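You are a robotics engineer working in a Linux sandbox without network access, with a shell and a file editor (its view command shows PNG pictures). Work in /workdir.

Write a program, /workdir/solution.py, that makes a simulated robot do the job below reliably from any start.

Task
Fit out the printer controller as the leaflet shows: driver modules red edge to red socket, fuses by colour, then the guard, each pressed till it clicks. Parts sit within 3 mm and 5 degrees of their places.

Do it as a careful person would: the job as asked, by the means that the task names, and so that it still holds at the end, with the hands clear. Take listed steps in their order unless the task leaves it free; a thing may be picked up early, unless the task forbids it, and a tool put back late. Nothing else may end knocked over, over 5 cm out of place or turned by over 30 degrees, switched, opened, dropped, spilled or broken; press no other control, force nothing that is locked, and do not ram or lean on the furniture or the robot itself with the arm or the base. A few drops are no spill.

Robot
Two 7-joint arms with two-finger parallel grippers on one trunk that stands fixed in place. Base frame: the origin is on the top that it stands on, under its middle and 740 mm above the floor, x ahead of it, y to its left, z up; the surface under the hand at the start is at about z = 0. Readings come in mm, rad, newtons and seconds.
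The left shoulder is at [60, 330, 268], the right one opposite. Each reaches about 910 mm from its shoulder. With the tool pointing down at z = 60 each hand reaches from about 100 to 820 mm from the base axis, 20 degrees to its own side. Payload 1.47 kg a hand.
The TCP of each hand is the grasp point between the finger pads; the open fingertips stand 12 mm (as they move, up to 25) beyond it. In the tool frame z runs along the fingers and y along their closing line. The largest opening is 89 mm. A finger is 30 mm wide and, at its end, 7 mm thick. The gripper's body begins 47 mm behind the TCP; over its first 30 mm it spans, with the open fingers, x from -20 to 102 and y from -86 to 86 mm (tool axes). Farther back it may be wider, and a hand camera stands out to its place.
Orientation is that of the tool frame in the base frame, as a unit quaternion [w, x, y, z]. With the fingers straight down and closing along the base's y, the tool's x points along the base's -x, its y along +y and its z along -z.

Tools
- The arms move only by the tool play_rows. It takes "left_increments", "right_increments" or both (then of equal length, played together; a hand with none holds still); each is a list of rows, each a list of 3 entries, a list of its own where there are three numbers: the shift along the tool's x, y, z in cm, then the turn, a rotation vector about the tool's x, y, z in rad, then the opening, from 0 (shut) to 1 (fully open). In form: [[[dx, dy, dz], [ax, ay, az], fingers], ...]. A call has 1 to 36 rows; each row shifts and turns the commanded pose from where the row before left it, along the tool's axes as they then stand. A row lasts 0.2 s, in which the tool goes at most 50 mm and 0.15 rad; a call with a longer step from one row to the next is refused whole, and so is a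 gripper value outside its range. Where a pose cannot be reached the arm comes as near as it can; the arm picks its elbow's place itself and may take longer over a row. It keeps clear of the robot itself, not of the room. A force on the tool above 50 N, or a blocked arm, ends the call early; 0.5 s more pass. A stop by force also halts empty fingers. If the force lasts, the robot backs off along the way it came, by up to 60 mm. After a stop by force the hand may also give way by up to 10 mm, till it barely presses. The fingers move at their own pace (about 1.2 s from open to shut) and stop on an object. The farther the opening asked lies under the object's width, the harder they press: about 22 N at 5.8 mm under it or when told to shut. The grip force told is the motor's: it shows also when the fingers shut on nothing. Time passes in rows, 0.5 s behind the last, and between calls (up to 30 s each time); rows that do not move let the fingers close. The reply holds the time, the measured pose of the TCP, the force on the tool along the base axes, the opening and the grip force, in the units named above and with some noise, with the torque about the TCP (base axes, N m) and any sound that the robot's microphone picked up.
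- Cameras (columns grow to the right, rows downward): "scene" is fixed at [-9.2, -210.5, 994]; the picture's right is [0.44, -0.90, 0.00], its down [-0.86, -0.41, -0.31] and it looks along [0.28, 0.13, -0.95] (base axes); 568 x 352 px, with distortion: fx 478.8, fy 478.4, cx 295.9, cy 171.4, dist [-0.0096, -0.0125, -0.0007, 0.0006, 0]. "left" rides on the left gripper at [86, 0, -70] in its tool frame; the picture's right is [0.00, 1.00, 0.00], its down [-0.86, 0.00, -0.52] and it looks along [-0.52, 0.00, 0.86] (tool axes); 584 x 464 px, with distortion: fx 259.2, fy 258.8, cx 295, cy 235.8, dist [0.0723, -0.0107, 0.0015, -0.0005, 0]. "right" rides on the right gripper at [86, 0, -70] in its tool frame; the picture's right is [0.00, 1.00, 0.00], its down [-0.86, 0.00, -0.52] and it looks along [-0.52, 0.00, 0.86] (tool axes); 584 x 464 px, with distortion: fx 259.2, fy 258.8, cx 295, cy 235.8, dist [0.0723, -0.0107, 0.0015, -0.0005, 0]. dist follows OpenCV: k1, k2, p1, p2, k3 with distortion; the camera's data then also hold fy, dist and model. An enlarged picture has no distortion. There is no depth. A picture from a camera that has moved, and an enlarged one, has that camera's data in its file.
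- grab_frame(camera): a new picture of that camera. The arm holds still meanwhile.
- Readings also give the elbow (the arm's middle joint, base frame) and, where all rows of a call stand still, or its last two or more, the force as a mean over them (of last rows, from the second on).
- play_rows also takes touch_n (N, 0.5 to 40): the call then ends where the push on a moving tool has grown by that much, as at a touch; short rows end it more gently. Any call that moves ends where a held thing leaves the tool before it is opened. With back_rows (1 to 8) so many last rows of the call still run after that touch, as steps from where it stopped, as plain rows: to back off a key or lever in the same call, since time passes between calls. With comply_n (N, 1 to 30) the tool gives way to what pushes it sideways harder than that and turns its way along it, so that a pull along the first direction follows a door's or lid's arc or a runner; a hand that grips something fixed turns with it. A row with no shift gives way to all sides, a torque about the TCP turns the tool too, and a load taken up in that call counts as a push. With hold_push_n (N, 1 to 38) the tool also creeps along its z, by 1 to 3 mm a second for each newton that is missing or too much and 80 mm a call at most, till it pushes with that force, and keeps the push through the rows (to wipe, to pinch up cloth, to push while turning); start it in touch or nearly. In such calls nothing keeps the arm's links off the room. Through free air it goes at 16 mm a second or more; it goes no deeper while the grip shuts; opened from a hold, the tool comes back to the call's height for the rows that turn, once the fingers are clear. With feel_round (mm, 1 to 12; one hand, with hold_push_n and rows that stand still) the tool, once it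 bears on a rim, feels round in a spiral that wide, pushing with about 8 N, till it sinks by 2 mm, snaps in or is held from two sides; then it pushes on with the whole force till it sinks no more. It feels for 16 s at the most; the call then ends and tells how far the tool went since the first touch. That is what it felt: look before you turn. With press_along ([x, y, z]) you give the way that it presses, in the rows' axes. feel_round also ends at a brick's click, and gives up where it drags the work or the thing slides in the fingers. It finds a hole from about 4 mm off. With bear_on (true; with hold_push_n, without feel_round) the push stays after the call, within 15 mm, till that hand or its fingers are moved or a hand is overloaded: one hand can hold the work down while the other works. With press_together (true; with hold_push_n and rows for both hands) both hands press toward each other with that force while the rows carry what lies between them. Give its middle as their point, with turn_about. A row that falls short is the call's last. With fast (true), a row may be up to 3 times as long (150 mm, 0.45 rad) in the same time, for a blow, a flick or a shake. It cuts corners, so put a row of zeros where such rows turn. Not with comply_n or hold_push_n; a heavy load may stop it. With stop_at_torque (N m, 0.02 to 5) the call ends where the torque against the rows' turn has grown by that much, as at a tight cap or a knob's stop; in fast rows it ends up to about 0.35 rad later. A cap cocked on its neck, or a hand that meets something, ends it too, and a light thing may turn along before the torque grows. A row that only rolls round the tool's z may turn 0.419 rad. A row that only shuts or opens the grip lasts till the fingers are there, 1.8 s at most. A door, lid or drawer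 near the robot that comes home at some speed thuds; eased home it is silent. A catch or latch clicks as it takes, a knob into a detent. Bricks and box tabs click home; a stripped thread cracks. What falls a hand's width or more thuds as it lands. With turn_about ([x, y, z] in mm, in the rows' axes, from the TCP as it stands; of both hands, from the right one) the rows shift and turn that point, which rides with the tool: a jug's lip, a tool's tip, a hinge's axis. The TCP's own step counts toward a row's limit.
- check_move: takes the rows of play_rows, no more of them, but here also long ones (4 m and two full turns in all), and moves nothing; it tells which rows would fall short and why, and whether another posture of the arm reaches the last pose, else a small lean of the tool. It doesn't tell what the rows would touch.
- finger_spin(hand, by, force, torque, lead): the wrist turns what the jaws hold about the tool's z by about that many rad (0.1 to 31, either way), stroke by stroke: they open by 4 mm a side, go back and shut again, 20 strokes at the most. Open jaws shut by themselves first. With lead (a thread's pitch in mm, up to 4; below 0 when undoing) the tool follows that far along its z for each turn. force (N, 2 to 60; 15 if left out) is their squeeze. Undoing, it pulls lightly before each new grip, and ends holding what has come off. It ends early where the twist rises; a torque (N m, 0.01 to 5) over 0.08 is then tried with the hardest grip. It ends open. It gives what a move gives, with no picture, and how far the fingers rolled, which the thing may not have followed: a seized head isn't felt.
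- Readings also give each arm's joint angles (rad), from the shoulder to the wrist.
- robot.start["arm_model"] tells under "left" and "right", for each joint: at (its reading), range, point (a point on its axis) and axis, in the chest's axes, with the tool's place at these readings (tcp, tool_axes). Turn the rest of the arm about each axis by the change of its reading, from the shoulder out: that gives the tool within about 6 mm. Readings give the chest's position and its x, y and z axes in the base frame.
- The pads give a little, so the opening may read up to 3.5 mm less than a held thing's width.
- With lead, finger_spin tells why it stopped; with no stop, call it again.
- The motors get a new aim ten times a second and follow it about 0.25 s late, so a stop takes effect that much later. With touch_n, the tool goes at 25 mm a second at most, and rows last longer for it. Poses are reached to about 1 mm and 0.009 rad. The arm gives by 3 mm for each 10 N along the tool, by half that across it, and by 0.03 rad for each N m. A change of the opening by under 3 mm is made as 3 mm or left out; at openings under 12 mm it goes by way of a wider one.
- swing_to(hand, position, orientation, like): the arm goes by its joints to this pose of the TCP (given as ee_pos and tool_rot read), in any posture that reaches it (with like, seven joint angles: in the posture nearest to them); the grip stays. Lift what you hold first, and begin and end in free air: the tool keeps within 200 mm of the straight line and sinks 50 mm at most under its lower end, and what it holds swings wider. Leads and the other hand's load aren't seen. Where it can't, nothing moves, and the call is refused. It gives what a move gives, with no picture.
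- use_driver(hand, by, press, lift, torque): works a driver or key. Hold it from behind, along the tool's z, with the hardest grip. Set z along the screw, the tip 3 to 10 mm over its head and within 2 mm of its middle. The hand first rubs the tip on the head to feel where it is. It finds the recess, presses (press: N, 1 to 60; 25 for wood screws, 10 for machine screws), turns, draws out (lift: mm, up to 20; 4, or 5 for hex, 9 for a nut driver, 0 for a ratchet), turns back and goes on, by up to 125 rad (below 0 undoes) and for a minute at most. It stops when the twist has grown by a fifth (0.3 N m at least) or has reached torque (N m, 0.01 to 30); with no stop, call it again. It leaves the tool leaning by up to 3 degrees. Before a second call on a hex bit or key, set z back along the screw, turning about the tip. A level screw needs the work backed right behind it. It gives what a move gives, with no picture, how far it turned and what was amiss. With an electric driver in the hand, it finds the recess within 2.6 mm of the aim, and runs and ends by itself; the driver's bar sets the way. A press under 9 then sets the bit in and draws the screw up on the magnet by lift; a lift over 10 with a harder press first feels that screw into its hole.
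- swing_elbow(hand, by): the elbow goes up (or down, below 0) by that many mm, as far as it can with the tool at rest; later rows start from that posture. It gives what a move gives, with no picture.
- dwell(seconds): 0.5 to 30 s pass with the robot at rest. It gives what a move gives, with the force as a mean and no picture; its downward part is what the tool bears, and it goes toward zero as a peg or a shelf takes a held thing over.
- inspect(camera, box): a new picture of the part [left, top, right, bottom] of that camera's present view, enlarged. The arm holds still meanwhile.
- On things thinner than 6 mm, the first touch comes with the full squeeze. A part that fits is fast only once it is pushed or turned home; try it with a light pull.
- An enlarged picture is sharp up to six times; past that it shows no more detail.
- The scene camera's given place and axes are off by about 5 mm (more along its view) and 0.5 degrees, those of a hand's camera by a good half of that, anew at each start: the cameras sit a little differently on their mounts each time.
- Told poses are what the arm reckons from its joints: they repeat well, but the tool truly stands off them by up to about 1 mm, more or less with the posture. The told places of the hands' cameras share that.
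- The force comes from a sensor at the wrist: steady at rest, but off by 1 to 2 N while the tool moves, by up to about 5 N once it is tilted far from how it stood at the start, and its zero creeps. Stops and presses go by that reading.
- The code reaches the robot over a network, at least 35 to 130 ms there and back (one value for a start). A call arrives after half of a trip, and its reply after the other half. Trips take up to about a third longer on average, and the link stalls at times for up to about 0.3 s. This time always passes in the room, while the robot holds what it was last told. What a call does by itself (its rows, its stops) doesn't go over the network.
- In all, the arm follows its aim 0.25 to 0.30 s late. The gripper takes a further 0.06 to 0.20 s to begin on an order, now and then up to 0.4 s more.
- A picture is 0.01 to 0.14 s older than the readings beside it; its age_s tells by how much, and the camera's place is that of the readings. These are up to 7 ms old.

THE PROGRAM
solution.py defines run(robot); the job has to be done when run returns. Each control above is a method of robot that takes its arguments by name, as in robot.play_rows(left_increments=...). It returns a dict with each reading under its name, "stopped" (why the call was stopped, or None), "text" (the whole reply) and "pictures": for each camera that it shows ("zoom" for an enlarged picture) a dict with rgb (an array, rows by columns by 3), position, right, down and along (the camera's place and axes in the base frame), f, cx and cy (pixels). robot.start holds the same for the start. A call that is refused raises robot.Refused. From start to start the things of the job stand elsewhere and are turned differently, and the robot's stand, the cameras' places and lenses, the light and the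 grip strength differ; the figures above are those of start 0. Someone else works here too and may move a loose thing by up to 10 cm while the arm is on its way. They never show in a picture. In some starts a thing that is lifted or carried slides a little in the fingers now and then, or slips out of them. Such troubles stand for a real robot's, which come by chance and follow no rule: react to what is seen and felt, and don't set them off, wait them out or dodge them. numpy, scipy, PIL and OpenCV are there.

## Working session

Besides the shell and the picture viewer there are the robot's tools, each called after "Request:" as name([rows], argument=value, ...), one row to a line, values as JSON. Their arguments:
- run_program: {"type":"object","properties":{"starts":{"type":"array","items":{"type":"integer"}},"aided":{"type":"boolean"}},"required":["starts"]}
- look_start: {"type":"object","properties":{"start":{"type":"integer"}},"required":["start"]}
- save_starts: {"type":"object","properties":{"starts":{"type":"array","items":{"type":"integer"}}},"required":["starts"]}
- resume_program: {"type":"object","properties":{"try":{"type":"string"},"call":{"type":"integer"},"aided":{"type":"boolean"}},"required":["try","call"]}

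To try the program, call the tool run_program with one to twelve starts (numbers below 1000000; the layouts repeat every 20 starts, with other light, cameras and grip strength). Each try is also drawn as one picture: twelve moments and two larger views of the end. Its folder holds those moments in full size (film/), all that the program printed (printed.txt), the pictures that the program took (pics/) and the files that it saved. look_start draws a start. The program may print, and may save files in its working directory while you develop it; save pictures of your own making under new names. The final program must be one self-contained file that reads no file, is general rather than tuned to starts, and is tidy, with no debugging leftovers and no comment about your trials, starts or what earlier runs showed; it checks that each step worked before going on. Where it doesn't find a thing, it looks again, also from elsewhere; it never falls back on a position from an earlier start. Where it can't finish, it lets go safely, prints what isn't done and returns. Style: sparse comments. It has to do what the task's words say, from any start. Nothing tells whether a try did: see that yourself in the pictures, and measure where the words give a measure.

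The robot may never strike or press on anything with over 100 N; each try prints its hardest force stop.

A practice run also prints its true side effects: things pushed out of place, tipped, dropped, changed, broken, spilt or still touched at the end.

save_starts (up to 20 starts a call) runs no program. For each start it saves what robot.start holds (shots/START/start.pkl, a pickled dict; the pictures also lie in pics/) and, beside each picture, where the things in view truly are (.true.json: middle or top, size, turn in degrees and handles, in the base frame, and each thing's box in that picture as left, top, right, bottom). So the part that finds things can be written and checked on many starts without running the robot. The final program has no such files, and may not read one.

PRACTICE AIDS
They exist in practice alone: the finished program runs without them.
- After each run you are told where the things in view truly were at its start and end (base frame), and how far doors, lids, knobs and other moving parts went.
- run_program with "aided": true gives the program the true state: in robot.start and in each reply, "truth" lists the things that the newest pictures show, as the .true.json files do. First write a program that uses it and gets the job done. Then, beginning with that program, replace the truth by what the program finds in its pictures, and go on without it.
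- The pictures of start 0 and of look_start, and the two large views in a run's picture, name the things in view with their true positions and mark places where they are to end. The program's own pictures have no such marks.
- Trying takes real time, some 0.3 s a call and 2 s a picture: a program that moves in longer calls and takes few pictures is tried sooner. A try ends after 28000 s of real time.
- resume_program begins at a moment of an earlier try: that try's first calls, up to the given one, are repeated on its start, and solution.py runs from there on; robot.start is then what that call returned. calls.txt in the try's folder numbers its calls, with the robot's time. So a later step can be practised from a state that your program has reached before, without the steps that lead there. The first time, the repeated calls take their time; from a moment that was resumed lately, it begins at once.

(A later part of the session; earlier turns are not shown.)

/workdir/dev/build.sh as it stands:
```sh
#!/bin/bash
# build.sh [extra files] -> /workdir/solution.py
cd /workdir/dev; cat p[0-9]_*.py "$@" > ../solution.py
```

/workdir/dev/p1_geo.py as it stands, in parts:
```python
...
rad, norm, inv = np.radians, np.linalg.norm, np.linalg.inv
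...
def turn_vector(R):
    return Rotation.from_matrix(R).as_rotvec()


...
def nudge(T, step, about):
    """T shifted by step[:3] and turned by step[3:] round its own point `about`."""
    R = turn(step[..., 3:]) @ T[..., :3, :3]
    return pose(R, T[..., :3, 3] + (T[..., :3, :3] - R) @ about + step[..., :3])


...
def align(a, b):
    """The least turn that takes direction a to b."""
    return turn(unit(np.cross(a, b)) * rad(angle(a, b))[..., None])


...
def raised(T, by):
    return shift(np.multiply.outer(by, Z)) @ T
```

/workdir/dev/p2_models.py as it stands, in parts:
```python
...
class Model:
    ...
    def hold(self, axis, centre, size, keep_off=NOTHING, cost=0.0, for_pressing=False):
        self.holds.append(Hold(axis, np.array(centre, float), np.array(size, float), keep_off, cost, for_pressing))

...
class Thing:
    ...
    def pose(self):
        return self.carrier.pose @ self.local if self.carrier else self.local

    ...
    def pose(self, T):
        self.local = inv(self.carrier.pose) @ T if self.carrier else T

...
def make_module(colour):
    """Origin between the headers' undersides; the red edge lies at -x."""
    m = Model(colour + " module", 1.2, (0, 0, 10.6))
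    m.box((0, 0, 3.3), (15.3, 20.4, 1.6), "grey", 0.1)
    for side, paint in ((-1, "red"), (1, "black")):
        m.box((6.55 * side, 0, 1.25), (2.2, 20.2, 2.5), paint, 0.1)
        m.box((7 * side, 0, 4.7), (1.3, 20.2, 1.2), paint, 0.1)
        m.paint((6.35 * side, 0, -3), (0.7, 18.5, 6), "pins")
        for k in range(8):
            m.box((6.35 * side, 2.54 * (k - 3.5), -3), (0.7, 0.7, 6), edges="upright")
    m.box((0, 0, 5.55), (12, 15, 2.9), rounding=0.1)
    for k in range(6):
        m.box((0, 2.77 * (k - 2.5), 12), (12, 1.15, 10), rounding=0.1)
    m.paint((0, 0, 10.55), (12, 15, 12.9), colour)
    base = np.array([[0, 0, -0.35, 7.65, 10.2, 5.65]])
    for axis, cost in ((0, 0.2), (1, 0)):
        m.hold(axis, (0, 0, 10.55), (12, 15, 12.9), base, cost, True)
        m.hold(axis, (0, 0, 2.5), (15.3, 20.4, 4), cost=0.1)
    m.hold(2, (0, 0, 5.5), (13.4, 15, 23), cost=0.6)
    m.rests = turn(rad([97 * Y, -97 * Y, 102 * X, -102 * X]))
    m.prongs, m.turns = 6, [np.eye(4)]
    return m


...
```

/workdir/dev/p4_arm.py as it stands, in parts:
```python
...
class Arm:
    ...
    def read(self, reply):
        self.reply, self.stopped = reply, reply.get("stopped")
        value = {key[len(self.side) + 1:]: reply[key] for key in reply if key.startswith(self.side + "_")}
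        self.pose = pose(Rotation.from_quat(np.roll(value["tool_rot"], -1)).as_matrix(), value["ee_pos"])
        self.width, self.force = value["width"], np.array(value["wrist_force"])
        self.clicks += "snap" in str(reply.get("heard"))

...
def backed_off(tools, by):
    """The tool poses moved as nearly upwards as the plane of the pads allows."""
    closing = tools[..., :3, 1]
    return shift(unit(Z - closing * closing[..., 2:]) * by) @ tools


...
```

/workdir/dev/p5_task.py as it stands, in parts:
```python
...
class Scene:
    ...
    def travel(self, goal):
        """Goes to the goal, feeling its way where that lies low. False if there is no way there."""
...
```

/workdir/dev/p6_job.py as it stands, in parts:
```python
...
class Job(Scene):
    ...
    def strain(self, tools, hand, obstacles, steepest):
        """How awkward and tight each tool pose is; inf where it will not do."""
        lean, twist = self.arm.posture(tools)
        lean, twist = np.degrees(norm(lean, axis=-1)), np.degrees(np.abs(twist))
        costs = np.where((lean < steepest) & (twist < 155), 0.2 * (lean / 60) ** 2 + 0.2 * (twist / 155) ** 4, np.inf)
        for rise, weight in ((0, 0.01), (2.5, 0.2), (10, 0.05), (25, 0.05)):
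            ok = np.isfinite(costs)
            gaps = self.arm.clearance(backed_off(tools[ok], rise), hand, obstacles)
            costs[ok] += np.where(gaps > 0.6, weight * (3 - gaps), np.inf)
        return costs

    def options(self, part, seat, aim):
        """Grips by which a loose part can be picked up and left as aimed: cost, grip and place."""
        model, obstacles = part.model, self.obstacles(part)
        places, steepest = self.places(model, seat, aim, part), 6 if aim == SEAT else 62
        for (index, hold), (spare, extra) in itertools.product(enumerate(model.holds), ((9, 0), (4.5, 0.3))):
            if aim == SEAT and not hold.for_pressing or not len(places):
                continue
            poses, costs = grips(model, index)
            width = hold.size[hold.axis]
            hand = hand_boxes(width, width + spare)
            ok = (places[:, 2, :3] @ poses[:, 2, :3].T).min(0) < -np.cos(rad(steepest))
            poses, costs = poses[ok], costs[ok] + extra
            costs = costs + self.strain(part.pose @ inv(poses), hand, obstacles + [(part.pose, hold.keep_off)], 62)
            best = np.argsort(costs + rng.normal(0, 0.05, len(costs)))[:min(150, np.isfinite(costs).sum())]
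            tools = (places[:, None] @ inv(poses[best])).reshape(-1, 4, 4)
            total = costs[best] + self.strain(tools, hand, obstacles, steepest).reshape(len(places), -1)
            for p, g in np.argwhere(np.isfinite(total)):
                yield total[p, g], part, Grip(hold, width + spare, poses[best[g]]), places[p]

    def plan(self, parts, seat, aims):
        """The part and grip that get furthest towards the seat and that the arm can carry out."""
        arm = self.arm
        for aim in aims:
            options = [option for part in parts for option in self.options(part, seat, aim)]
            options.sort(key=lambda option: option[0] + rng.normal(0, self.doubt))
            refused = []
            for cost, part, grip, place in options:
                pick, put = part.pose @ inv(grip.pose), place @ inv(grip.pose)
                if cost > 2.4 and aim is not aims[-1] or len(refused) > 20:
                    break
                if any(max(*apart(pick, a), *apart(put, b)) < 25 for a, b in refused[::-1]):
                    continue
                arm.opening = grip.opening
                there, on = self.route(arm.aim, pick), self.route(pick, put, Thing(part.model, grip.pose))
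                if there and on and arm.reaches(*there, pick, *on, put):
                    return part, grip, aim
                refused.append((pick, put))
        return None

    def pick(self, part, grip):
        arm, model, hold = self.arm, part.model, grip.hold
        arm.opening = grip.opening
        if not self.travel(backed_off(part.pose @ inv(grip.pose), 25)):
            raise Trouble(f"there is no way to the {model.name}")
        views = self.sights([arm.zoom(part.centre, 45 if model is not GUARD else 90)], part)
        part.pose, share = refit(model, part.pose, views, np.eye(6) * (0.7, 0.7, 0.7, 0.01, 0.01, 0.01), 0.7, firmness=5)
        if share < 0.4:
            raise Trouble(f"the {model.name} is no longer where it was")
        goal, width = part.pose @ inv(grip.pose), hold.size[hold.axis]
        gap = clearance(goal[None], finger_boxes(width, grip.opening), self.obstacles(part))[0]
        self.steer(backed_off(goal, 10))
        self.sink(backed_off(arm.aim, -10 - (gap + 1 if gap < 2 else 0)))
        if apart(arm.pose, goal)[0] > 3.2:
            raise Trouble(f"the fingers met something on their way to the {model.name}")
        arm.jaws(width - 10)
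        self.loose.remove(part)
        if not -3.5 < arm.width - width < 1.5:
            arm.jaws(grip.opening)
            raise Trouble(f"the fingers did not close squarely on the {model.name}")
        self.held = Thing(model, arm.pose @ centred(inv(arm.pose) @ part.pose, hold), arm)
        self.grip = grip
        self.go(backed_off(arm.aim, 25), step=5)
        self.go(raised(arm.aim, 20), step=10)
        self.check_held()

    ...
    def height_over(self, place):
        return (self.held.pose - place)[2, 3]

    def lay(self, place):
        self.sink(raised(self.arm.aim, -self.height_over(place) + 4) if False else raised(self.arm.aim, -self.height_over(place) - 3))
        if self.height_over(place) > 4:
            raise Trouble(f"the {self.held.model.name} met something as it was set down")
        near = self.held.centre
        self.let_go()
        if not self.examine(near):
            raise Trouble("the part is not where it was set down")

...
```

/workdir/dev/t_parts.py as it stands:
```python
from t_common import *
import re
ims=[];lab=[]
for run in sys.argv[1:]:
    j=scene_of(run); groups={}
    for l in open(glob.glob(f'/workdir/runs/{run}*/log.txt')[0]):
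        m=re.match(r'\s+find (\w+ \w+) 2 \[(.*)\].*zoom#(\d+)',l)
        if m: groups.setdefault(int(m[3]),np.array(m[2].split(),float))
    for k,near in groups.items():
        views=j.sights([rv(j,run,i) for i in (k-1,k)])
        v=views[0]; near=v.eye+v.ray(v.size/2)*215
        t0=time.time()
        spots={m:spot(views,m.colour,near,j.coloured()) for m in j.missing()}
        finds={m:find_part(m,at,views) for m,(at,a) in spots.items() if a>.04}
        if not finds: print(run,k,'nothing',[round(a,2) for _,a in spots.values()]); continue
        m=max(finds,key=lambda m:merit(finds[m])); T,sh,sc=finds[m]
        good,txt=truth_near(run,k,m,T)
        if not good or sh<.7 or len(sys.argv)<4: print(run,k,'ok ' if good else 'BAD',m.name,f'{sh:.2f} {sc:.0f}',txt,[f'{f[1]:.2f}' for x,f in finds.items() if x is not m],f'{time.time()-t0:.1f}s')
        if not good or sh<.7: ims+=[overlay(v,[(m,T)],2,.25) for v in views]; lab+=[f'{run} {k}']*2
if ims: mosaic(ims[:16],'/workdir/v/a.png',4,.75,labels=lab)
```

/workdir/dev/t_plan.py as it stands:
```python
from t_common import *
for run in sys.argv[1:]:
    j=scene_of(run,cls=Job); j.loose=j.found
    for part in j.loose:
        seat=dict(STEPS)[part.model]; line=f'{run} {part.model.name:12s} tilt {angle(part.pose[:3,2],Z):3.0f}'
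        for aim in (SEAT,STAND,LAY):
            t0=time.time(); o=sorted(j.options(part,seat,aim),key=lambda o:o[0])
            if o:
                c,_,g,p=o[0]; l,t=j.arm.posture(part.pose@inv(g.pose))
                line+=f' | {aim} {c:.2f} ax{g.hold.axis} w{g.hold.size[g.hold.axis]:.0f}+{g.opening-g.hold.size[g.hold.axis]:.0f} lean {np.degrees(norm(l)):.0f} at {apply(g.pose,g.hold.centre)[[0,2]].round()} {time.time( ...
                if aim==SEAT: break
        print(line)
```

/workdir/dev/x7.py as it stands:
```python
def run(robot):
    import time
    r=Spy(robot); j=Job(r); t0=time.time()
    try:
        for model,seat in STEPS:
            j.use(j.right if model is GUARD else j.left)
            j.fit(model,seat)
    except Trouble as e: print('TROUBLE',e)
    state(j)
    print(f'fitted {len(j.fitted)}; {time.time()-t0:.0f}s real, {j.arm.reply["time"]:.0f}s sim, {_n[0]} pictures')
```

```bash
cd /workdir/dev; python3 - <<'E'
s=open('p4_arm.py').read()
s+='''def levelled(T, hold):
    """A part's pose with a hold's axis made level, where it nearly is: the jaws will square it."""
    axis = T[:3, hold.axis]
    return nudge(T, np.r_[0, 0, 0, turn_vector(align(axis, axis * (1, 1, abs(axis[2]) > 0.14)))], hold.centre)


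'''
open('p4_arm.py','w').write(s)
s=open('p6_job.py').read()
s=s.replace("for rise, weight in ((0, 0.01), (2.5, 0.2), (10, 0.05), (25, 0.05)):","for rise, least, weight in ((0, 0, 0.01), (2.5, 0.8, 0.2), (10, 0.8, 0.05), (25, 0.8, 0.05)):")
s=s.replace("np.where(gaps > 0.6, weight","np.where(gaps > least, weight")
s=s.replace("            costs = costs + self.strain(part.pose @ inv(poses), hand, obstacles + [(part.pose, hold.keep_off)], 62)","            picks = levelled(part.pose, hold) @ inv(poses)\n            costs = costs + self.strain(picks, hand, obstacles + [(part.pose, hold.keep_off)], 62)")
s=s.replace("pick, put = part.pose @ inv(grip.pose), place @ inv(grip.pose)","pick, put = levelled(part.pose, grip.hold) @ inv(grip.pose), place @ inv(grip.pose)")
s=s.replace("self.travel(backed_off(part.pose @ inv(grip.pose), 25))","self.travel(backed_off(levelled(part.pose, hold) @ inv(grip.pose), 25))")
s=s.replace("goal, width = part.pose @ inv(grip.pose), hold.size[hold.axis]","goal, width = levelled(part.pose, hold) @ inv(grip.pose), hold.size[hold.axis]")
s=s.replace("raised(self.arm.aim, -self.height_over(place) + 4) if False else ","")
open('p6_job.py','w').write(s)
s=open('p2_models.py').read()
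s=s.replace("base = np.array([[0, 0, -0.35, 7.65, 10.2, 5.65]])","base = np.array([[0, 0, 0, 7.65, 10.2, 6]])")
open('p2_models.py','w').write(s)
E
sed -i "s/tilt {angle(part.pose\[:3,2\],Z):3.0f}'/tilt {angle(part.pose[:3,2],Z):3.0f} low {lowest(part.pose,part.model.boxes):.1f}'/" t_plan.py; python3 t_plan.py 013_start0 013_start21
```

```text
013_start0 red fuse     tilt  86 low 9.1 | lay 0.85 ax0 w19+9 lean 1 at [ 0. 24.] 1.5s
013_start0 blue module  tilt  98 low 9.4 | stand 1.77 ax1 w15+4 lean 58 at [-9. 27.] 0.6s | lay 0.95 ax1 w20+9 lean 2 at [ 0. 28.] 2.2s
013_start0 blue module  tilt   1 low 11.7 | seat 0.12 ax1 w15+9 lean 1 at [ 0. 21.] 0.4s
013_start0 blue module  tilt  98 low 9.3 | lay 0.22 ax1 w20+9 lean 3 at [ 5. 19.] 3.2s
013_start0 gold module  tilt  74 low 0.9 | stand 1.02 ax1 w20+9 lean 18 at [-5. 25.] 0.8s | lay 0.33 ax1 w20+9 lean 14 at [ 5. 21.] 2.2s
013_start0 blue fuse    tilt   0 low 11.1 | seat 0.07 ax1 w5+9 lean 0 at [ 0. 20.] 0.7s
013_start21 blue module  tilt   0 low 11.9 | seat 0.13 ax1 w15+9 lean 0 at [ 0. 21.] 0.4s
013_start21 blue fuse    tilt  87 low 1.0 | lay 1.84 ax2 w19+9 lean 4 at [ 9. 25.] 1.3s
013_start21 blue module  tilt   1 low 11.4 | seat 0.13 ax1 w15+9 lean 1 at [ 0. 21.] 0.4s
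013_start21 red fuse     tilt  86 low 1.3 | lay 1.97 ax2 w19+9 lean 4 at [ 9. 25.] 1.5s
013_start21 gold module  tilt  97 low 10.2 | stand 1.39 ax1 w15+9 lean 57 at [-5. 27.] 0.4s | lay 0.75 ax1 w20+9 lean 2 at [ 0. 27.] 3.0s
013_start21 blue module  tilt 170 low -0.2 | lay 0.66 ax0 w15+9 lean 11 at [-9. 23.] 2.1s
```

```bash
cd /workdir/dev; ./build.sh x_common.py x6.py x7.py
```

```text
(no output)
```

Request:
run_program(starts=[0,22,23,24,25,27], aided=true)

```text
start 0: the program ran to its end; ended at 489 s after 272 calls; force stops 0; side effects: none; picture: runs/014_start0/film.png
truly, at the start (base frame, mm): printer controller middle [304.0, -179.0, 40.0], turned -81.0 degrees; blue driver module middle [270.0, 28.0, 16.0], turned -145.0 degrees; blue driver module middle [219.0, -19.0, 16.0], turned -37.0 degrees; blue driver module middle [305.0, -15.0, 22.0], turned -90.0 degrees; gold driver module middle [233.0, 91.0, 11.0], turned 90.0 degrees; red blade fuse middle [315.0, 7.0, 11.0], turned 146.0 degrees; blue blade fuse middle [345.0, 45.0, 20.0], turned -90.0 degrees; board guard middle [275.0, -443.0, 20.0], turned -51.0 degrees; controller leaflet middle [499.0, -207.0, 133.0], turned -92.0 degrees; module board middle [290.0, 15.0, 10.0], turned -90.0 degrees; guard board middle [310.0, -415.0, 5.0], turned -87.0 degrees
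truly, at the end (base frame, mm): printer controller middle [304.0, -179.0, 40.0], turned -81.0 degrees; blue driver module middle [323.0, -160.0, 53.0], turned -81.0 degrees; blue driver module middle [328.0, -191.0, 53.0], turned -81.0 degrees; blue driver module middle [319.0, -128.0, 53.0], turned -81.0 degrees; gold driver module middle [333.0, -223.0, 53.0], turned -81.0 degrees; red blade fuse middle [317.0, 8.0, 11.0], turned 145.0 degrees; blue blade fuse middle [348.0, 45.0, 20.0], turned -91.0 degrees; board guard middle [275.0, -443.0, 20.0], turned -51.0 degrees; module board middle [292.0, 16.0, 10.0], turned -91.0 degrees; controller leaflet middle [499.0, -207.0, 133.0], turned -92.0 degrees; guard board middle [310.0, -415.0, 5.0], turned -87.0 degrees
TROUBLE the red fuse is no longer where it was
fitted 4; 621s real, 489s sim, 59 pictures

start 22: the program ran to its end; ended at 360 s after 189 calls; force stops 0; side effects: ctl driver y is still touched; picture: runs/014_start22/film.png
truly, at the start (base frame, mm): printer controller middle [277.0, -72.0, 40.0], turned 168.0 degrees; blue driver module middle [332.0, 180.0, 16.0], turned -10.0 degrees; blue driver module middle [268.0, 53.0, 16.0], turned 11.0 degrees; blue driver module middle [309.0, 53.0, 16.0], turned 138.0 degrees; gold driver module middle [177.0, 153.0, 7.0], turned -179.0 degrees; red blade fuse middle [355.0, 37.0, 2.0], turned -69.0 degrees; blue blade fuse middle [345.0, 145.0, 20.0], turned -90.0 degrees; board guard middle [248.0, -365.0, 20.0], turned -71.0 degrees; controller leaflet middle [518.0, -217.0, 133.0], turned -89.0 degrees; guard board middle [288.0, -304.0, 5.0], turned -87.0 degrees; module board middle [290.0, 115.0, 10.0], turned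 -90.0 degrees
truly, at the end (base frame, mm): printer controller middle [277.0, -73.0, 40.0], turned 167.0 degrees; blue driver module middle [332.0, 180.0, 16.0], turned -10.0 degrees; blue driver module middle [284.0, -101.0, 66.0], turned 167.0 degrees; blue driver module middle [319.0, -105.0, 53.0], turned 167.0 degrees; gold driver module middle [177.0, 153.0, 7.0], turned -179.0 degrees; red blade fuse middle [355.0, 37.0, 2.0], turned -69.0 degrees; blue blade fuse middle [345.0, 145.0, 20.0], turned -90.0 degrees; board guard middle [248.0, -365.0, 20.0], turned -71.0 degrees; guard board middle [288.0, -304.0, 5.0], turned -87.0 degrees; module board middle [290.0, 115.0, 10.0], turned -90.0 degrees; controller leaflet middle [518.0, -217.0, 133.0], turned -89.0 degrees
TROUBLE the left arm was stopped: out of reach
fitted 1; 434s real, 360s sim, 45 pictures

start 23: the program ran to its end; ended at 551 s after 316 calls; force stops 0; side effects: ctl driver y is still touched; picture: runs/014_start23/film.png
truly, at the start (base frame, mm): printer controller middle [306.0, -183.0, 40.0], turned 76.0 degrees; blue driver module middle [305.0, 54.0, 22.0], turned -85.0 degrees; blue driver module middle [231.0, -30.0, 16.0], turned 139.0 degrees; blue driver module middle [334.0, -34.0, 16.0], turned 76.0 degrees; gold driver module middle [248.0, 73.0, 16.0], turned -136.0 degrees; red blade fuse middle [351.0, -2.0, 20.0], turned -85.0 degrees; blue blade fuse middle [344.0, 89.0, 11.0], turned 65.0 degrees; board guard middle [288.0, -453.0, 20.0], turned 106.0 degrees; controller leaflet middle [516.0, -227.0, 133.0], turned -87.0 degrees; module board middle [293.0, 23.0, 10.0], turned -85.0 degrees; guard board middle [309.0, -424.0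, 5.0], turned -99.0 degrees
truly, at the end (base frame, mm): printer controller middle [306.0, -183.0, 40.0], turned 75.0 degrees; blue driver module middle [272.0, -223.0, 53.0], turned 76.0 degrees; blue driver module middle [390.0, 285.0, 31.0], turned -6.0 degrees; blue driver module middle [332.0, -37.0, 16.0], turned 76.0 degrees; gold driver module middle [245.0, 69.0, 16.0], turned -136.0 degrees; red blade fuse middle [348.0, -5.0, 20.0], turned -84.0 degrees; blue blade fuse middle [341.0, 86.0, 11.0], turned 65.0 degrees; board guard middle [288.0, -453.0, 20.0], turned 106.0 degrees; module board middle [291.0, 20.0, 10.0], turned -84.0 degrees; guard board middle [309.0, -424.0, 5.0], turned -99.0 degrees
TROUBLE the blue module does not lie in the fingers as it should
fitted 1; 711s real, 551s sim, 63 pictures

start 24: the program ran to its end; ended at 268 s after 148 calls; force stops 0; side effects: none; picture: runs/014_start24/film.png
truly, at the start (base frame, mm): printer controller middle [258.0, -156.0, 40.0], turned -175.0 degrees; blue driver module middle [329.0, 73.0, 16.0], turned -178.0 degrees; blue driver module middle [227.0, -12.0, 16.0], turned -172.0 degrees; blue driver module middle [282.0, 29.0, 16.0], turned 112.0 degrees; gold driver module middle [232.0, 80.0, 16.0], turned 110.0 degrees; red blade fuse middle [370.0, -24.0, 2.0], turned 64.0 degrees; blue blade fuse middle [387.0, 28.0, 2.0], turned 4.0 degrees; board guard middle [250.0, -460.0, 20.0], turned 111.0 degrees; controller leaflet middle [487.0, -264.0, 133.0], turned -91.0 degrees; module board middle [282.0, 38.0, 10.0], turned -106.0 degrees; guard board middle [289.0, -407.0, 5.0], turned -95.0 degrees
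truly, at the end (base frame, mm): printer controller middle [258.0, -156.0, 40.0], turned -175.0 degrees; blue driver module middle [329.0, 73.0, 16.0], turned -178.0 degrees; blue driver module middle [355.0, 313.0, 10.0], turned -28.0 degrees; blue driver module middle [308.0, -174.0, 53.0], turned -175.0 degrees; gold driver module middle [232.0, 79.0, 16.0], turned 110.0 degrees; red blade fuse middle [370.0, -24.0, 2.0], turned 64.0 degrees; blue blade fuse middle [387.0, 28.0, 2.0], turned 4.0 degrees; board guard middle [250.0, -460.0, 20.0], turned 111.0 degrees; module board middle [282.0, 37.0, 10.0], turned -106.0 degrees; guard board middle [289.0, -407.0, 5.0], turned -95.0 degrees
TROUBLE the left arm was stopped: stopped in row 20 (left hand): the held thing left the tool; the commanded pose is now the measured one
fitted 1; 324s real, 268s sim, 32 pictures

start 25: the program ran to its end; ended at 377 s after 212 calls; force stops 0; side effects: none; picture: runs/014_start25/film.png
truly, at the start (base frame, mm): printer controller middle [219.0, -141.0, 40.0], turned -116.0 degrees; blue driver module middle [243.0, 66.0, 16.0], turned -164.0 degrees; blue driver module middle [205.0, 52.0, 22.0], turned -93.0 degrees; blue driver module middle [262.0, 29.0, 16.0], turned 23.0 degrees; gold driver module middle [209.0, 112.0, 22.0], turned -93.0 degrees; red blade fuse middle [295.0, 47.0, 20.0], turned -93.0 degrees; blue blade fuse middle [315.0, 118.0, 11.0], turned 5.0 degrees; board guard middle [263.0, -475.0, 20.0], turned 165.0 degrees; controller leaflet middle [448.0, -147.0, 133.0], turned -88.0 degrees; module board middle [242.0, 80.0, 10.0], turned -93.0 degrees; guard board middle [245.0, -381.0, 5.0], turned -91.0 degrees
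truly, at the end (base frame, mm): printer controller middle [218.0, -140.0, 40.0], turned -116.0 degrees; blue driver module middle [245.0, -135.0, 53.0], turned -116.0 degrees; blue driver module middle [259.0, -107.0, 53.0], turned -116.0 degrees; blue driver module middle [391.0, 335.0, 7.0], turned 80.0 degrees; gold driver module middle [209.0, 112.0, 22.0], turned -93.0 degrees; red blade fuse middle [296.0, 47.0, 20.0], turned -93.0 degrees; blue blade fuse middle [315.0, 118.0, 11.0], turned 5.0 degrees; board guard middle [263.0, -475.0, 20.0], turned 165.0 degrees; module board middle [242.0, 79.0, 10.0], turned -93.0 degrees; guard board middle [245.0, -381.0, 5.0], turned -91.0 degrees
TROUBLE the blue module is no longer where it was
fitted 2; 496s real, 377s sim, 49 pictures

start 27: the program ran to its end; ended at 198 s after 101 calls; force stops 0; side effects: ctl driver y is still touched; picture: runs/014_start27/film.png
truly, at the start (base frame, mm): printer controller middle [226.0, -179.0, 40.0], turned -102.0 degrees; blue driver module middle [228.0, 58.0, 16.0], turned -64.0 degrees; blue driver module middle [166.0, 40.0, 16.0], turned 149.0 degrees; blue driver module middle [242.0, 5.0, 22.0], turned -109.0 degrees; gold driver module middle [163.0, 104.0, 10.0], turned 168.0 degrees; red blade fuse middle [302.0, -26.0, 8.0], turned 15.0 degrees; blue blade fuse middle [316.0, 69.0, 11.0], turned -109.0 degrees; board guard middle [221.0, -489.0, 20.0], turned -148.0 degrees; controller leaflet middle [462.0, -247.0, 133.0], turned -92.0 degrees; module board middle [237.0, 38.0, 10.0], turned -109.0 degrees; guard board middle [243.0, -434.0, 5.0], turned -94.0 degrees
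truly, at the end (base frame, mm): printer controller middle [225.0, -178.0, 40.0], turned -101.0 degrees; blue driver module middle [228.0, 58.0, 16.0], turned -64.0 degrees; blue driver module middle [166.0, 40.0, 60.0], turned 148.0 degrees; blue driver module middle [256.0, -135.0, 53.0], turned -102.0 degrees; red blade fuse middle [302.0, -26.0, 8.0], turned 15.0 degrees; blue blade fuse middle [316.0, 69.0, 11.0], turned -109.0 degrees; board guard middle [221.0, -489.0, 20.0], turned -148.0 degrees; module board middle [237.0, 38.0, 10.0], turned -109.0 degrees; guard board middle [243.0, -434.0, 5.0], turned -94.0 degrees; controller leaflet middle [462.0, -247.0, 133.0], turned -92.0 degrees
TROUBLE the blue module does not lie in the fingers as it should
fitted 1; 268s real, 198s sim, 29 pictures
```

```bash
cd /workdir; cat > dev/lg.sh <<'E'
#!/bin/bash
# lg.sh RUN [tail n] : compact log
f=$(ls -d /workdir/runs/$1*|head -1)/log.txt
sed -E "s/ el=[0-9]+ q=\[[^]]*\]//; s/\{'touch_n': ([0-9.]+)\}/T\1/; s/stopped in row ([0-9]+) \((left|right) hand\):/STOP\1/; s/; the commanded pose.*//; s/the left tool went since the first touch/went/" $f | grep -v '^>' | cut -c1-${W:-190}
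E
chmod +x dev/lg.sh; dev/lg.sh 014_start0 | sed -n '/< survey/,$p' | head -150
```

```text
< survey 130s 
< plan 2s blue module at [305. -15.  28.] tilt 1 -> seat axis 1 w 15.0 open 24.0 lean 1 twist -35 hold at [ 0.  0. 21.] phi 0
[58] l 11  t=107.8 p=[304.6, -14.9, 119.2] w=24.0 F=[-0.2, 0.2, -0.3]  
[59] l 12 T5 t=110.8 p=[304.7, -15.6, 73.5] w=24.0 F=[-0.1, -0.2, 0.0]  
   refit blue module 0.95 d=[-0.07 -0.14 -0.12] 0.6deg zoom#19
[61] l 6 T4 t=112.7 p=[305.3, -14.3, 58.1] w=24.0 F=[0.1, -0.1, 0.0]  
[62] l 3 T4 t=113.8 p=[305.0, -16.3, 59.4] w=24.0 F=[0.0, -0.1, 0.1]  
[63] l 12 T3.5 t=116.8 p=[305.0, -16.1, 48.6] w=24.0 F=[0.0, -0.1, 0.0]  
[64] l 4  t=118.6 p=[305.1, -16.1, 48.6] w=14.8 F=[-0.1, -0.2, 0.0]  
[65] l 7  t=120.6 p=[304.9, -15.9, 74.2] w=14.8 F=[-0.1, -0.3, -0.2]  
[66] l 5  t=122.2 p=[304.6, -15.7, 93.6] w=14.8 F=[-0.1, -0.3, -0.1]  
   refit blue module 0.90 d=[-0.15  0.13  0.1 ] 0.3deg zoom#20
< check_held 1s G [-0.9  0.2 20.6] turned 0.4
< pick 23s 
[70] l 12  t=125.4 p=[319.5, -127.6, 131.0] w=14.8 F=[0.1, -0.3, 0.0]  
[71] l 7 T5 t=127.4 p=[319.7, -127.9, 108.0] w=14.8 F=[-0.2, -0.3, 0.2]  
   refit blue module 0.92 d=[ 0.01 -0.01 -0.02] 0.3deg zoom#21
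< check_held 0s G [-0.9  0.1 20.6] turned 0.5
   refit controller 0.97 d=[-0.31 -0.14 -0.06] 0.0deg zoom#21
[73] l 7 T4 t=129.5 p=[319.1, -128.4, 88.1] w=14.8 F=[-0.1, 0.1, -0.2]  
   refit blue module 0.92 d=[ 0.01 -0.   -0.  ] 0.1deg zoom#22
< check_held 0s G [-0.9  0.1 20.6] turned 0.4
   refit controller 0.92 d=[-0.07  0.01 -0.03] 0.1deg zoom#22
< line_up 5s miss [-0.16 -0.17 -8.21] 0.3deg
[75] l 12 T3.5 t=131.4 p=[319.2, -128.6, 86.2] w=14.8 F=[-0.2, 0.1, 0.8] STOP6 the force on the tool changed by as much as was asked
[76] l 10 {'hold_push_n': 20, 'feel_round': 2.5} t=138.3 p=[319.4, -128.7, 79.5] w=14.8 F=[0.0, -0.5, 0.5] STOP10 it sank and bears again, or is held from two sides
[77] l 4  t=140.1 p=[319.4, -128.7, 79.5] w=24.0 F=[0.2, -0.2, 0.2]  
[78] l 7  t=142.0 p=[319.0, -128.6, 105.1] w=24.0 F=[0.1, -0.2, 0.0]  
< press_home 24s 
< deliver 32s 
< plan 2s blue module at [266.  25.  16.] tilt 98 -> stand axis 1 w 15.0 open 19.5 lean 58 twist 93 hold at [-9.  0. 27.] phi 40
[81] l 27  t=149.3 p=[249.9, 15.1, 120.6] w=19.2 F=[0.0, -0.4, -0.3]  
[82] l 14 T5 t=152.7 p=[250.1, 14.8, 63.2] w=19.2 F=[0.0, -0.2, -0.1]  
   refit blue module 0.86 d=[-0.42 -0.44  0.55] 0.6deg zoom#23
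[84] l 6 T4 t=154.6 p=[249.0, 14.1, 48.2] w=19.2 F=[0.1, -0.4, 0.0]  
[85] l 3 T4 t=155.8 p=[250.1, 14.5, 48.3] w=19.2 F=[-0.1, -0.3, 0.0]  
[86] l 15 T3.5 t=159.4 p=[250.6, 14.7, 36.2] w=19.2 F=[0.1, -0.5, -0.2]  
[87] l 4  t=161.2 p=[250.6, 14.7, 36.3] w=15.1 F=[0.0, -0.3, 0.2]  
[88] l 7  t=163.2 p=[250.6, 15.4, 61.5] w=15.1 F=[0.1, -0.5, -0.2]  
[89] l 4  t=164.6 p=[250.8, 15.2, 81.6] w=15.1 F=[-0.3, -0.3, -0.2]  
   refit blue module 0.83 d=[0.1  0.08 0.14] 1.2deg zoom#24
< check_held 1s G [-7.1 -0.  25.4] turned 1.1
< pick 22s 
[93] l 20  t=169.5 p=[410.6, 281.6, 126.1] w=15.1 F=[0.1, -0.5, 0.0]  
[94] l 16 T5 t=173.3 p=[410.9, 281.6, 58.6] w=15.1 F=[0.1, -0.6, 0.1]  
   refit blue module 0.87 d=[-0.01 -0.07 -0.04] 1.0deg zoom#25
< check_held 1s G [-7.1  0.1 25.5] turned 0.9
[96] l 8 T4 t=175.6 p=[410.4, 282.0, 36.9] w=15.1 F=[0.0, -0.8, 0.2]  
[97] l 3 T4 t=176.8 p=[411.5, 282.6, 37.5] w=15.1 F=[0.0, -0.7, 0.1]  
[98] l 11 T3.5 t=179.0 p=[411.9, 282.2, 32.3] w=15.1 F=[0.0, -0.6, 1.2] STOP8 the force on the tool changed by as much as was asked
[99] l 4  t=180.6 p=[411.8, 282.1, 32.2] w=19.2 F=[0.2, -0.5, 0.3]  
[100] l 7  t=182.6 p=[411.9, 282.5, 57.7] w=19.2 F=[0.0, -0.5, 0.0]  
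[102] l 20  t=187.2 p=[383.7, 260.0, 131.1] w=88.7 F=[0.2, -0.4, 0.1]  
[105] l 19  t=191.8 p=[415.0, 285.9, 131.6] w=88.7 F=[-0.2, -0.4, -0.1]  
   find blue module 2 [390. 285.  17.] 0.94 201 zoom#27
< lay 18s 
< deliver 35s 
< plan 1s blue module at [389. 285.  17.] tilt 0 -> seat axis 1 w 15.0 open 24.0 lean 0 twist -1 hold at [ 0.  0. 21.] phi 0
[109] l 11  t=196.9 p=[388.6, 285.2, 119.3] w=24.5 F=[0.0, -0.3, -0.1]  
[110] l 14 T5 t=200.3 p=[388.5, 285.0, 63.3] w=24.5 F=[0.0, -0.3, 0.2]  
   refit blue module 0.94 d=[-0.03  0.06  0.03] 0.6deg zoom#28
[112] l 6 T4 t=202.2 p=[388.3, 285.0, 48.4] w=24.5 F=[0.0, 0.1, 0.1]  
[113] l 3 T4 t=203.4 p=[389.2, 285.4, 48.4] w=24.5 F=[0.1, -0.1, 0.2]  
[114] l 12 T3.5 t=206.4 p=[388.9, 285.4, 38.2] w=24.5 F=[0.1, -0.4, 0.1]  
[115] l 4  t=208.4 p=[389.0, 285.4, 38.2] w=14.8 F=[0.2, -0.4, 0.0]  
[116] l 7  t=210.4 p=[389.0, 285.3, 62.8] w=14.8 F=[0.0, 0.0, 0.0]  
[117] l 4  t=211.8 p=[389.1, 285.7, 83.4] w=14.8 F=[-0.2, -0.3, -0.1]  
   refit blue module 0.93 d=[ 0.03 -0.14 -0.04] 0.2deg zoom#29
< check_held 1s G [ 0.2  0.1 21.1] turned 0.2
< pick 23s 
[121] l 20  t=216.6 p=[322.1, -160.0, 133.0] w=14.8 F=[0.3, -0.3, 0.1]  
[122] l 7 T5 t=218.6 p=[322.8, -159.9, 108.5] w=14.8 F=[0.0, -0.3, 0.0]  
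   refit blue module 0.78 d=[-0.01  0.09  0.08] 0.2deg zoom#30
< check_held 0s G [ 0.1  0.1 21. ] turned 0.3
   refit controller 0.94 d=[-0.17 -0.02 -0.03] 0.0deg zoom#30
[124] l 7 T4 t=220.8 p=[323.8, -159.8, 89.7] w=14.8 F=[-0.1, -0.5, 0.9]  
   refit blue module 0.78 d=[-0.02 -0.01  0.01] 0.2deg zoom#31
< check_held 0s G [ 0.1  0.1 21. ] turned 0.4
   refit controller 0.89 d=[ 0.11 -0.07 -0.1 ] 0.2deg zoom#31
< line_up 5s miss [-0.19 -0.06 -9.57] 0.2deg
[126] l 13 T3.5 t=222.5 p=[324.2, -159.7, 88.4] w=14.8 F=[0.0, -0.1, 1.2] STOP5 the force on the tool changed by as much as was asked
[127] l 10 {'hold_push_n': 20, 'feel_round': 2.5} t=233.0 p=[323.8, -159.1, 81.7] w=14.8 F=[-0.1, -0.1, 0.5] STOP10 it sank and bears again, or is held from two sides
[128] l 4  t=234.8 p=[323.8, -159.1, 81.7] w=24.0 F=[0.0, -0.3, 0.1]  
[129] l 7  t=236.8 p=[323.9, -159.0, 106.4] w=24.0 F=[0.0, -0.4, 0.3]  
< press_home 28s 
< deliver 37s 
< plan 7s blue module at [223. -21.  16.] tilt 97 -> lay axis 1 w 20.4 open 29.4 lean 2 twist 29 hold at [ 5.   0.  18.7] phi 95
[132] l 11  t=243.5 p=[213.5, -14.2, 119.5] w=29.2 F=[0.0, -0.4, 0.3]  
[133] l 14 T5 t=246.9 p=[213.7, -13.6, 60.6] w=29.2 F=[-0.1, -0.2, 0.4]  
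   refit blue module 0.95 d=[-0.08 -0.28 -0.11] 0.2deg zoom#32
[135] l 6 T4 t=248.8 p=[213.1, -14.5, 45.4] w=29.2 F=[-0.1, -0.4, 0.1]  
[136] l 3 T4 t=249.9 p=[214.1, -14.1, 46.4] w=29.2 F=[-0.1, -0.6, 0.2]  
[137] l 15 T3.5 t=253.3 p=[214.2, -13.9, 34.6] w=29.2 F=[-0.1, -0.2, 0.5] STOP14 the force on the tool changed by as much as was asked
[138] l 4  t=255.2 p=[214.2, -14.0, 34.9] w=20.4 F=[-0.3, -0.6, 1.5]  
[139] l 7  t=257.2 p=[214.0, -13.7, 60.0] w=20.4 F=[-0.2, -0.2, 0.0]  
[140] l 5  t=258.8 p=[213.9, -13.7, 79.7] w=20.4 F=[0.0, -0.4, 0.0]  
   refit blue module 0.90 d=[-0.03 -0.12 -0.06] 0.5deg zoom#33
< check_held 1s G [ 4.7  0.1 17.3] turned 0.5
< pick 20s 
[144] l 20  t=263.6 p=[388.0, 284.2, 122.9] w=20.4 F=[-0.2, -0.5, 0.0]  
[145] l 16 T5 t=267.4 p=[388.8, 282.9, 52.7] w=20.4 F=[-0.1, -0.3, 0.3]  
   refit blue module 0.89 d=[-0.02  0.01 -0.01] 0.3deg zoom#34
< check_held 1s G [ 4.7 -0.  17.4] turned 0.8
[147] l 8 T4 t=269.7 p=[389.1, 282.6, 30.6] w=20.4 F=[0.1, -0.3, 0.3]  
[148] l 3 T4 t=270.9 p=[390.0, 283.2, 31.4] w=20.4 F=[-0.1, -0.3, 0.1]  
[149] l 11 T3.5 t=273.1 p=[389.3, 282.6, 25.9] w=20.4 F=[-0.3, -0.4, 0.9] STOP8 the force on the tool changed by as much as was asked
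[150] l 4  t=274.9 p=[389.3, 282.6, 25.9] w=29.6 F=[0.1, 0.0, 0.3]  
[151] l 7  t=276.9 p=[389.3, 283.4, 50.9] w=29.6 F=[0.0, -0.2, 0.0]  
[153] l 28  t=283.1 p=[387.5, 268.1, 120.8] w=88.4 F=[-0.3, -0.3, 0.1]  
[156] l 19  t=287.7 p=[417.5, 295.1, 121.5] w=88.4 F=[0.0, -0.3, 0.2]  
   find blue module 2 [393. 296.  11.] 0.72 162 zoom#36
< lay 16s 
< deliver 34s 
< plan 2s blue module at [393. 294.   8.] tilt 98 -> stand axis 1 w 15.0 open 24.0 lean 58 twist -103 hold at [-5.   0.  27.7] phi 40
[160] l 19  t=294.6 p=[398.1, 312.9, 120.4] w=23.6 F=[0.2, 0.1, 0.3]  
[161] l 16 T5 t=298.4 p=[397.9, 312.8, 51.9] w=23.6 F=[-0.1, 0.1, 0.7]  
   refit blue module 0.43 d=[-0.88  0.15 -0.3 ] 1.7deg zoom#37
[163] l 6 T4 t=300.4 p=[396.4, 313.0, 37.1] w=23.6 F=[0.5, 0.3, 0.5]  
[164] l 3 T4 t=301.6 p=[398.4, 313.8, 36.9] w=23.6 F=[0.3, 0.2, 0.6]  
[165] l 14 T3.5 t=305.0 p=[398.5, 314.2, 25.9] w=23.6 F=[0.4, -0.1, 3.5]  
[166] l 4  t=307.0 p=[398.3, 314.7, 26.1] w=15.1 F=[0.6, 0.4, 4.8]  
[167] l 7  t=309.2 p=[398.4, 314.3, 49.8] w=15.1 F=[0.4, 0.4, 0.6]  
[168] l 5  t=310.8 p=[397.6, 314.3, 69.8] w=15.1 F=[0.2, 0.2, 0.6]  
   refit blue module 0.85 d=[-0.16  0.71 -0.9 ] 2.6deg zoom#38
< check_held 1s G [-5.4  0.3 27.9] turned 2.5
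< pick 20s 
[172] l 28  t=317.3 p=[410.5, 279.8, 129.8] w=15.1 F=[-0.1, -0.7, 0.2]  
[173] l 16 T5 t=321.1 p=[412.0, 282.0, 62.3] w=15.1 F=[0.0, -0.6, 0.2]  
   refit blue module 0.92 d=[-0.   -0.02  0.06] 0.9deg zoom#39
< check_held 1s G [-5.4  0.4 27.9] turned 1.9
[175] l 8 T4 t=323.3 p=[412.5, 282.7, 40.3] w=15.1 F=[0.0, -0.6, 0.0]  
[176] l 3 T4 t=324.5 p=[412.0, 281.4, 40.2] w=15.1 F=[-0.2, -0.6, 0.3]  
[177] l 12 T3.5 t=327.1 p=[412.2, 281.5, 34.5] w=15.1 F=[-0.3, -0.4, 0.7] STOP10 the force on the tool changed by as much as was asked
[178] l 4  t=328.6 p=[412.2, 281.5, 34.5] w=24.0 F=[-0.2, -0.5, 0.4]  
[179] l 7  t=330.6 p=[411.9, 280.6, 59.8] w=24.0 F=[0.2, -0.5, 0.1]  
[181] l 20  t=335.3 p=[384.9, 261.1, 131.2] w=88.7 F=[0.1, -0.3, 0.3]  
[184] l 19  t=339.8 p=[416.7, 286.6, 130.7] w=88.7 F=[0.2, -0.2, 0.2]  
   find blue module 2 [390. 285.  15.] 0.94 208 zoom#41
< lay 16s 
< deliver 35s 
< plan 1s blue module at [390. 285.  17.] tilt 0 -> seat axis 1 w 15.0 open 24.0 lean 0 twist -1 hold at [ 0.  0. 21.] phi 0
[188] l 11  t=345.0 p=[390.3, 286.0, 119.2] w=24.0 F=[0.0, -0.3, 0.1]  
[189] l 14 T5 t=348.4 p=[390.3, 286.1, 62.6] w=24.0 F=[0.1, 0.0, 0.0]  
   refit blue module 0.97 d=[ 0.16 -0.2  -0.12] 0.6deg zoom#42
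[191] l 6 T4 t=350.2 p=[389.9, 285.9, 48.1] w=24.0 F=[0.1, -0.3, 0.3]  
[192] l 3 T4 t=351.4 p=[390.1, 285.4, 48.0] w=24.0 F=[0.0, 0.0, 0.3]  
[193] l 12 T3.5 t=354.4 p=[390.0, 285.0, 37.7] w=24.0 F=[0.3, -0.1, 0.2]  
[194] l 4  t=356.2 p=[390.0, 285.1, 37.6] w=14.8 F=[0.1, -0.4, 0.4]  
[195] l 7  t=358.2 p=[389.6, 285.4, 62.5] w=14.8 F=[-0.1, 0.0, 0.0]  
[196] l 5  t=359.8 p=[389.7, 285.2, 82.4] w=14.8 F=[0.1, -0.1, -0.2]  
```

```bash
cd /workdir; dev/lg.sh 014_start0 | sed -n '/gold module at/,$p' | head -24;  dev/lg.sh 014_start0 | tail -5; echo ======22; dev/lg.sh 014_start22 | tail -32
```

```text
< plan 2s gold module at [235.  87.  13.] tilt 74 -> stand axis 1 w 20.4 open 29.4 lean 18 twist -3 hold at [-5.   0.  25.5] phi 60
[215] l 11  t=386.5 p=[245.2, 90.6, 127.5] w=29.2 F=[-0.1, -0.3, 0.0]  
[216] l 16 T5 t=390.3 p=[244.8, 90.3, 59.4] w=29.2 F=[0.0, -0.5, 0.1]  
   refit gold module 0.98 d=[ 0.25 -0.05 -0.24] 0.5deg zoom#48
[218] l 6 T4 t=392.2 p=[242.4, 88.4, 45.0] w=29.2 F=[-0.3, -0.5, 0.0]  
[219] l 3 T4 t=393.4 p=[243.2, 88.6, 43.8] w=29.2 F=[0.2, -0.6, 0.0]  
[220] l 14 T3.5 t=396.8 p=[241.0, 87.4, 32.6] w=29.2 F=[0.2, -0.3, 0.9]  
[221] l 4  t=398.6 p=[240.9, 86.9, 33.6] w=20.4 F=[-0.9, -0.9, 3.7]  
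[222] l 7  t=400.6 p=[245.4, 90.6, 57.2] w=20.4 F=[0.2, -0.5, 0.0]  
[223] l 5  t=402.2 p=[245.3, 90.2, 76.7] w=20.4 F=[0.0, -0.4, 0.0]  
   refit gold module 0.58 d=[-0.51 -0.75  0.07] 2.2deg zoom#49
< check_held 1s G [-7.3 -2.5 23.6] turned 179.1
< pick 18s 
[225] check: ["row 5, 6, 7, 8, 9, 10 (row 5: the arm would meet the robot's body; short by 4.0 mm and 0.017 rad; another posture of the arm reaches the last pose)"]
[226] check: ["row 8, 9, 10 (row 8: the arm would meet the robot's body; short by 27.0 mm and 0.227 rad; no clear posture reaches the last pose from here; it does with the tool turned by [0.
[229] l 20  t=407.4 p=[381.0, 301.7, 121.2] w=20.4 F=[0.5, 0.6, 0.4]  
[230] l 16 T5 t=411.2 p=[381.8, 301.6, 53.4] w=20.4 F=[0.2, 0.5, 0.6]  
   refit gold module 0.73 d=[-0.28  0.16  0.68] 1.9deg zoom#50
< check_held 1s G [-6.7 -2.3 23.3] turned 178.3
[232] l 8 T4 t=413.6 p=[381.4, 301.0, 31.2] w=20.4 F=[0.6, 0.5, 0.5]  
[233] l 3 T4 t=414.7 p=[381.6, 301.1, 30.4] w=20.4 F=[0.4, 0.7, 0.5]  
[234] l 12 T3.5 t=417.0 p=[381.6, 301.0, 25.6] w=20.4 F=[0.5, 0.9, 1.3] STOP8 the force on the tool changed by as much as was asked
[235] l 4  t=418.6 p=[381.7, 301.0, 25.5] w=29.6 F=[0.5, 0.5, 0.7]  
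[236] l 7  t=420.6 p=[382.8, 301.8, 50.0] w=29.6 F=[0.1, 0.6, 0.4]  
< deliver 44s 
< plan 3s red fuse at [317.  10.  12.] tilt 85 -> lay axis 0 w 19.2 open 28.2 lean 3 twist -73 hold at [ 0.  0. 24.] phi 85
[270] l 11  t=485.2 p=[316.8, 11.1, 119.2] w=28.1 F=[0.2, -0.7, 0.1]  
[271] l 14 T5 t=488.6 p=[317.5, 11.0, 60.1] w=28.1 F=[-0.1, -0.6, 0.3]  
   refit red fuse 0.36 d=[ 0.58 -1.54  1.08] 1.0deg zoom#58
======22
[169] l 12 T3.5 t=318.1 p=[343.9, 375.1, 39.1] w=24.4 F=[-0.1, 0.1, 0.6]  
[170] l 4  t=320.0 p=[344.0, 375.1, 39.0] w=14.7 F=[-0.1, 0.2, 0.7]  
[171] l 7  t=322.0 p=[343.1, 374.9, 63.8] w=14.7 F=[-0.1, 0.0, 0.3]  
[172] l 4  t=323.4 p=[342.8, 374.7, 84.0] w=14.7 F=[-0.1, 0.2, 0.5]  
   refit blue module 0.86 d=[-0.08  0.19  0.04] 0.5deg zoom#39
< check_held 1s G [-0.4 -0.2 21.3] turned 0.5
< pick 17s 
[176] l 33  t=330.9 p=[286.9, -96.3, 132.2] w=14.7 F=[0.0, 0.3, 0.3]  
[177] l 7 T5 t=332.9 p=[287.0, -95.8, 108.7] w=14.7 F=[0.0, 0.1, 0.3]  
   refit blue module 0.81 d=[ 0.   -0.03  0.  ] 0.3deg zoom#40
< check_held 0s G [-0.4 -0.2 21.3] turned 0.6
   refit controller 0.91 d=[0.06 0.05 0.08] 0.4deg zoom#40
[179] l 7 T4 t=335.1 p=[288.3, -96.2, 89.2] w=14.7 F=[0.2, 0.0, 0.4]  
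   refit blue module 0.73 d=[-0.34  0.18  0.65] 1.5deg zoom#41
< check_held 0s G [-0.1 -0.1 20.7] turned 2.0
   refit controller 0.88 d=[0.11 0.08 0.05] 0.0deg zoom#41
[181] l 3 T4 t=336.5 p=[288.0, -97.2, 89.2] w=14.7 F=[0.2, 0.1, 0.4]  
   refit blue module 0.75 d=[-0.02 -0.01 -0.01] 0.5deg zoom#42
< check_held 0s G [-0.  -0.1 20.7] turned 1.8
   refit controller 0.75 d=[-0.16 -0.04 -0.06] 0.2deg zoom#42
[183] l 3 T4 t=338.0 p=[288.0, -96.2, 89.6] w=14.7 F=[-0.1, 0.2, 0.2]  
   refit blue module 0.74 d=[-0.4   0.12  0.38] 0.8deg zoom#43
< check_held 0s G [ 0.4 -0.1 20.3] turned 1.6
   refit controller 0.79 d=[0.15 0.04 0.13] 0.3deg zoom#43
[185] l 3 T4 t=339.4 p=[288.1, -96.1, 88.3] w=14.7 F=[-2.6, 0.5, 0.9]  
   refit blue module 0.79 d=[0.01 0.03 0.01] 0.2deg zoom#44
< check_held 0s G [ 0.4 -0.1 20.3] turned 1.6
   refit controller 0.79 d=[-0.01  0.09 -0.01] 0.2deg zoom#44
< line_up 13s miss [ 0.69 -0.54 -8.51] 0.4deg
[187] l 12 T3.5 t=341.0 p=[288.0, -96.5, 87.8] w=14.7 F=[-0.6, 0.4, 0.8] STOP4 the force on the tool changed by as much as was asked
[188] l 10 {'hold_push_n': 20, 'feel_round': 2.5} t=358.2 p=[287.9, -97.8, 83.4] w=14.7 F=[3.4, 7.2, 6.1]  {'went': [0.1, -0.5, -2.9]}
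[189] l 7  t=360.2 p=[283.9, -101.1, 92.9] w=14.7 F=[0.1, 0.1, 0.3]  
```

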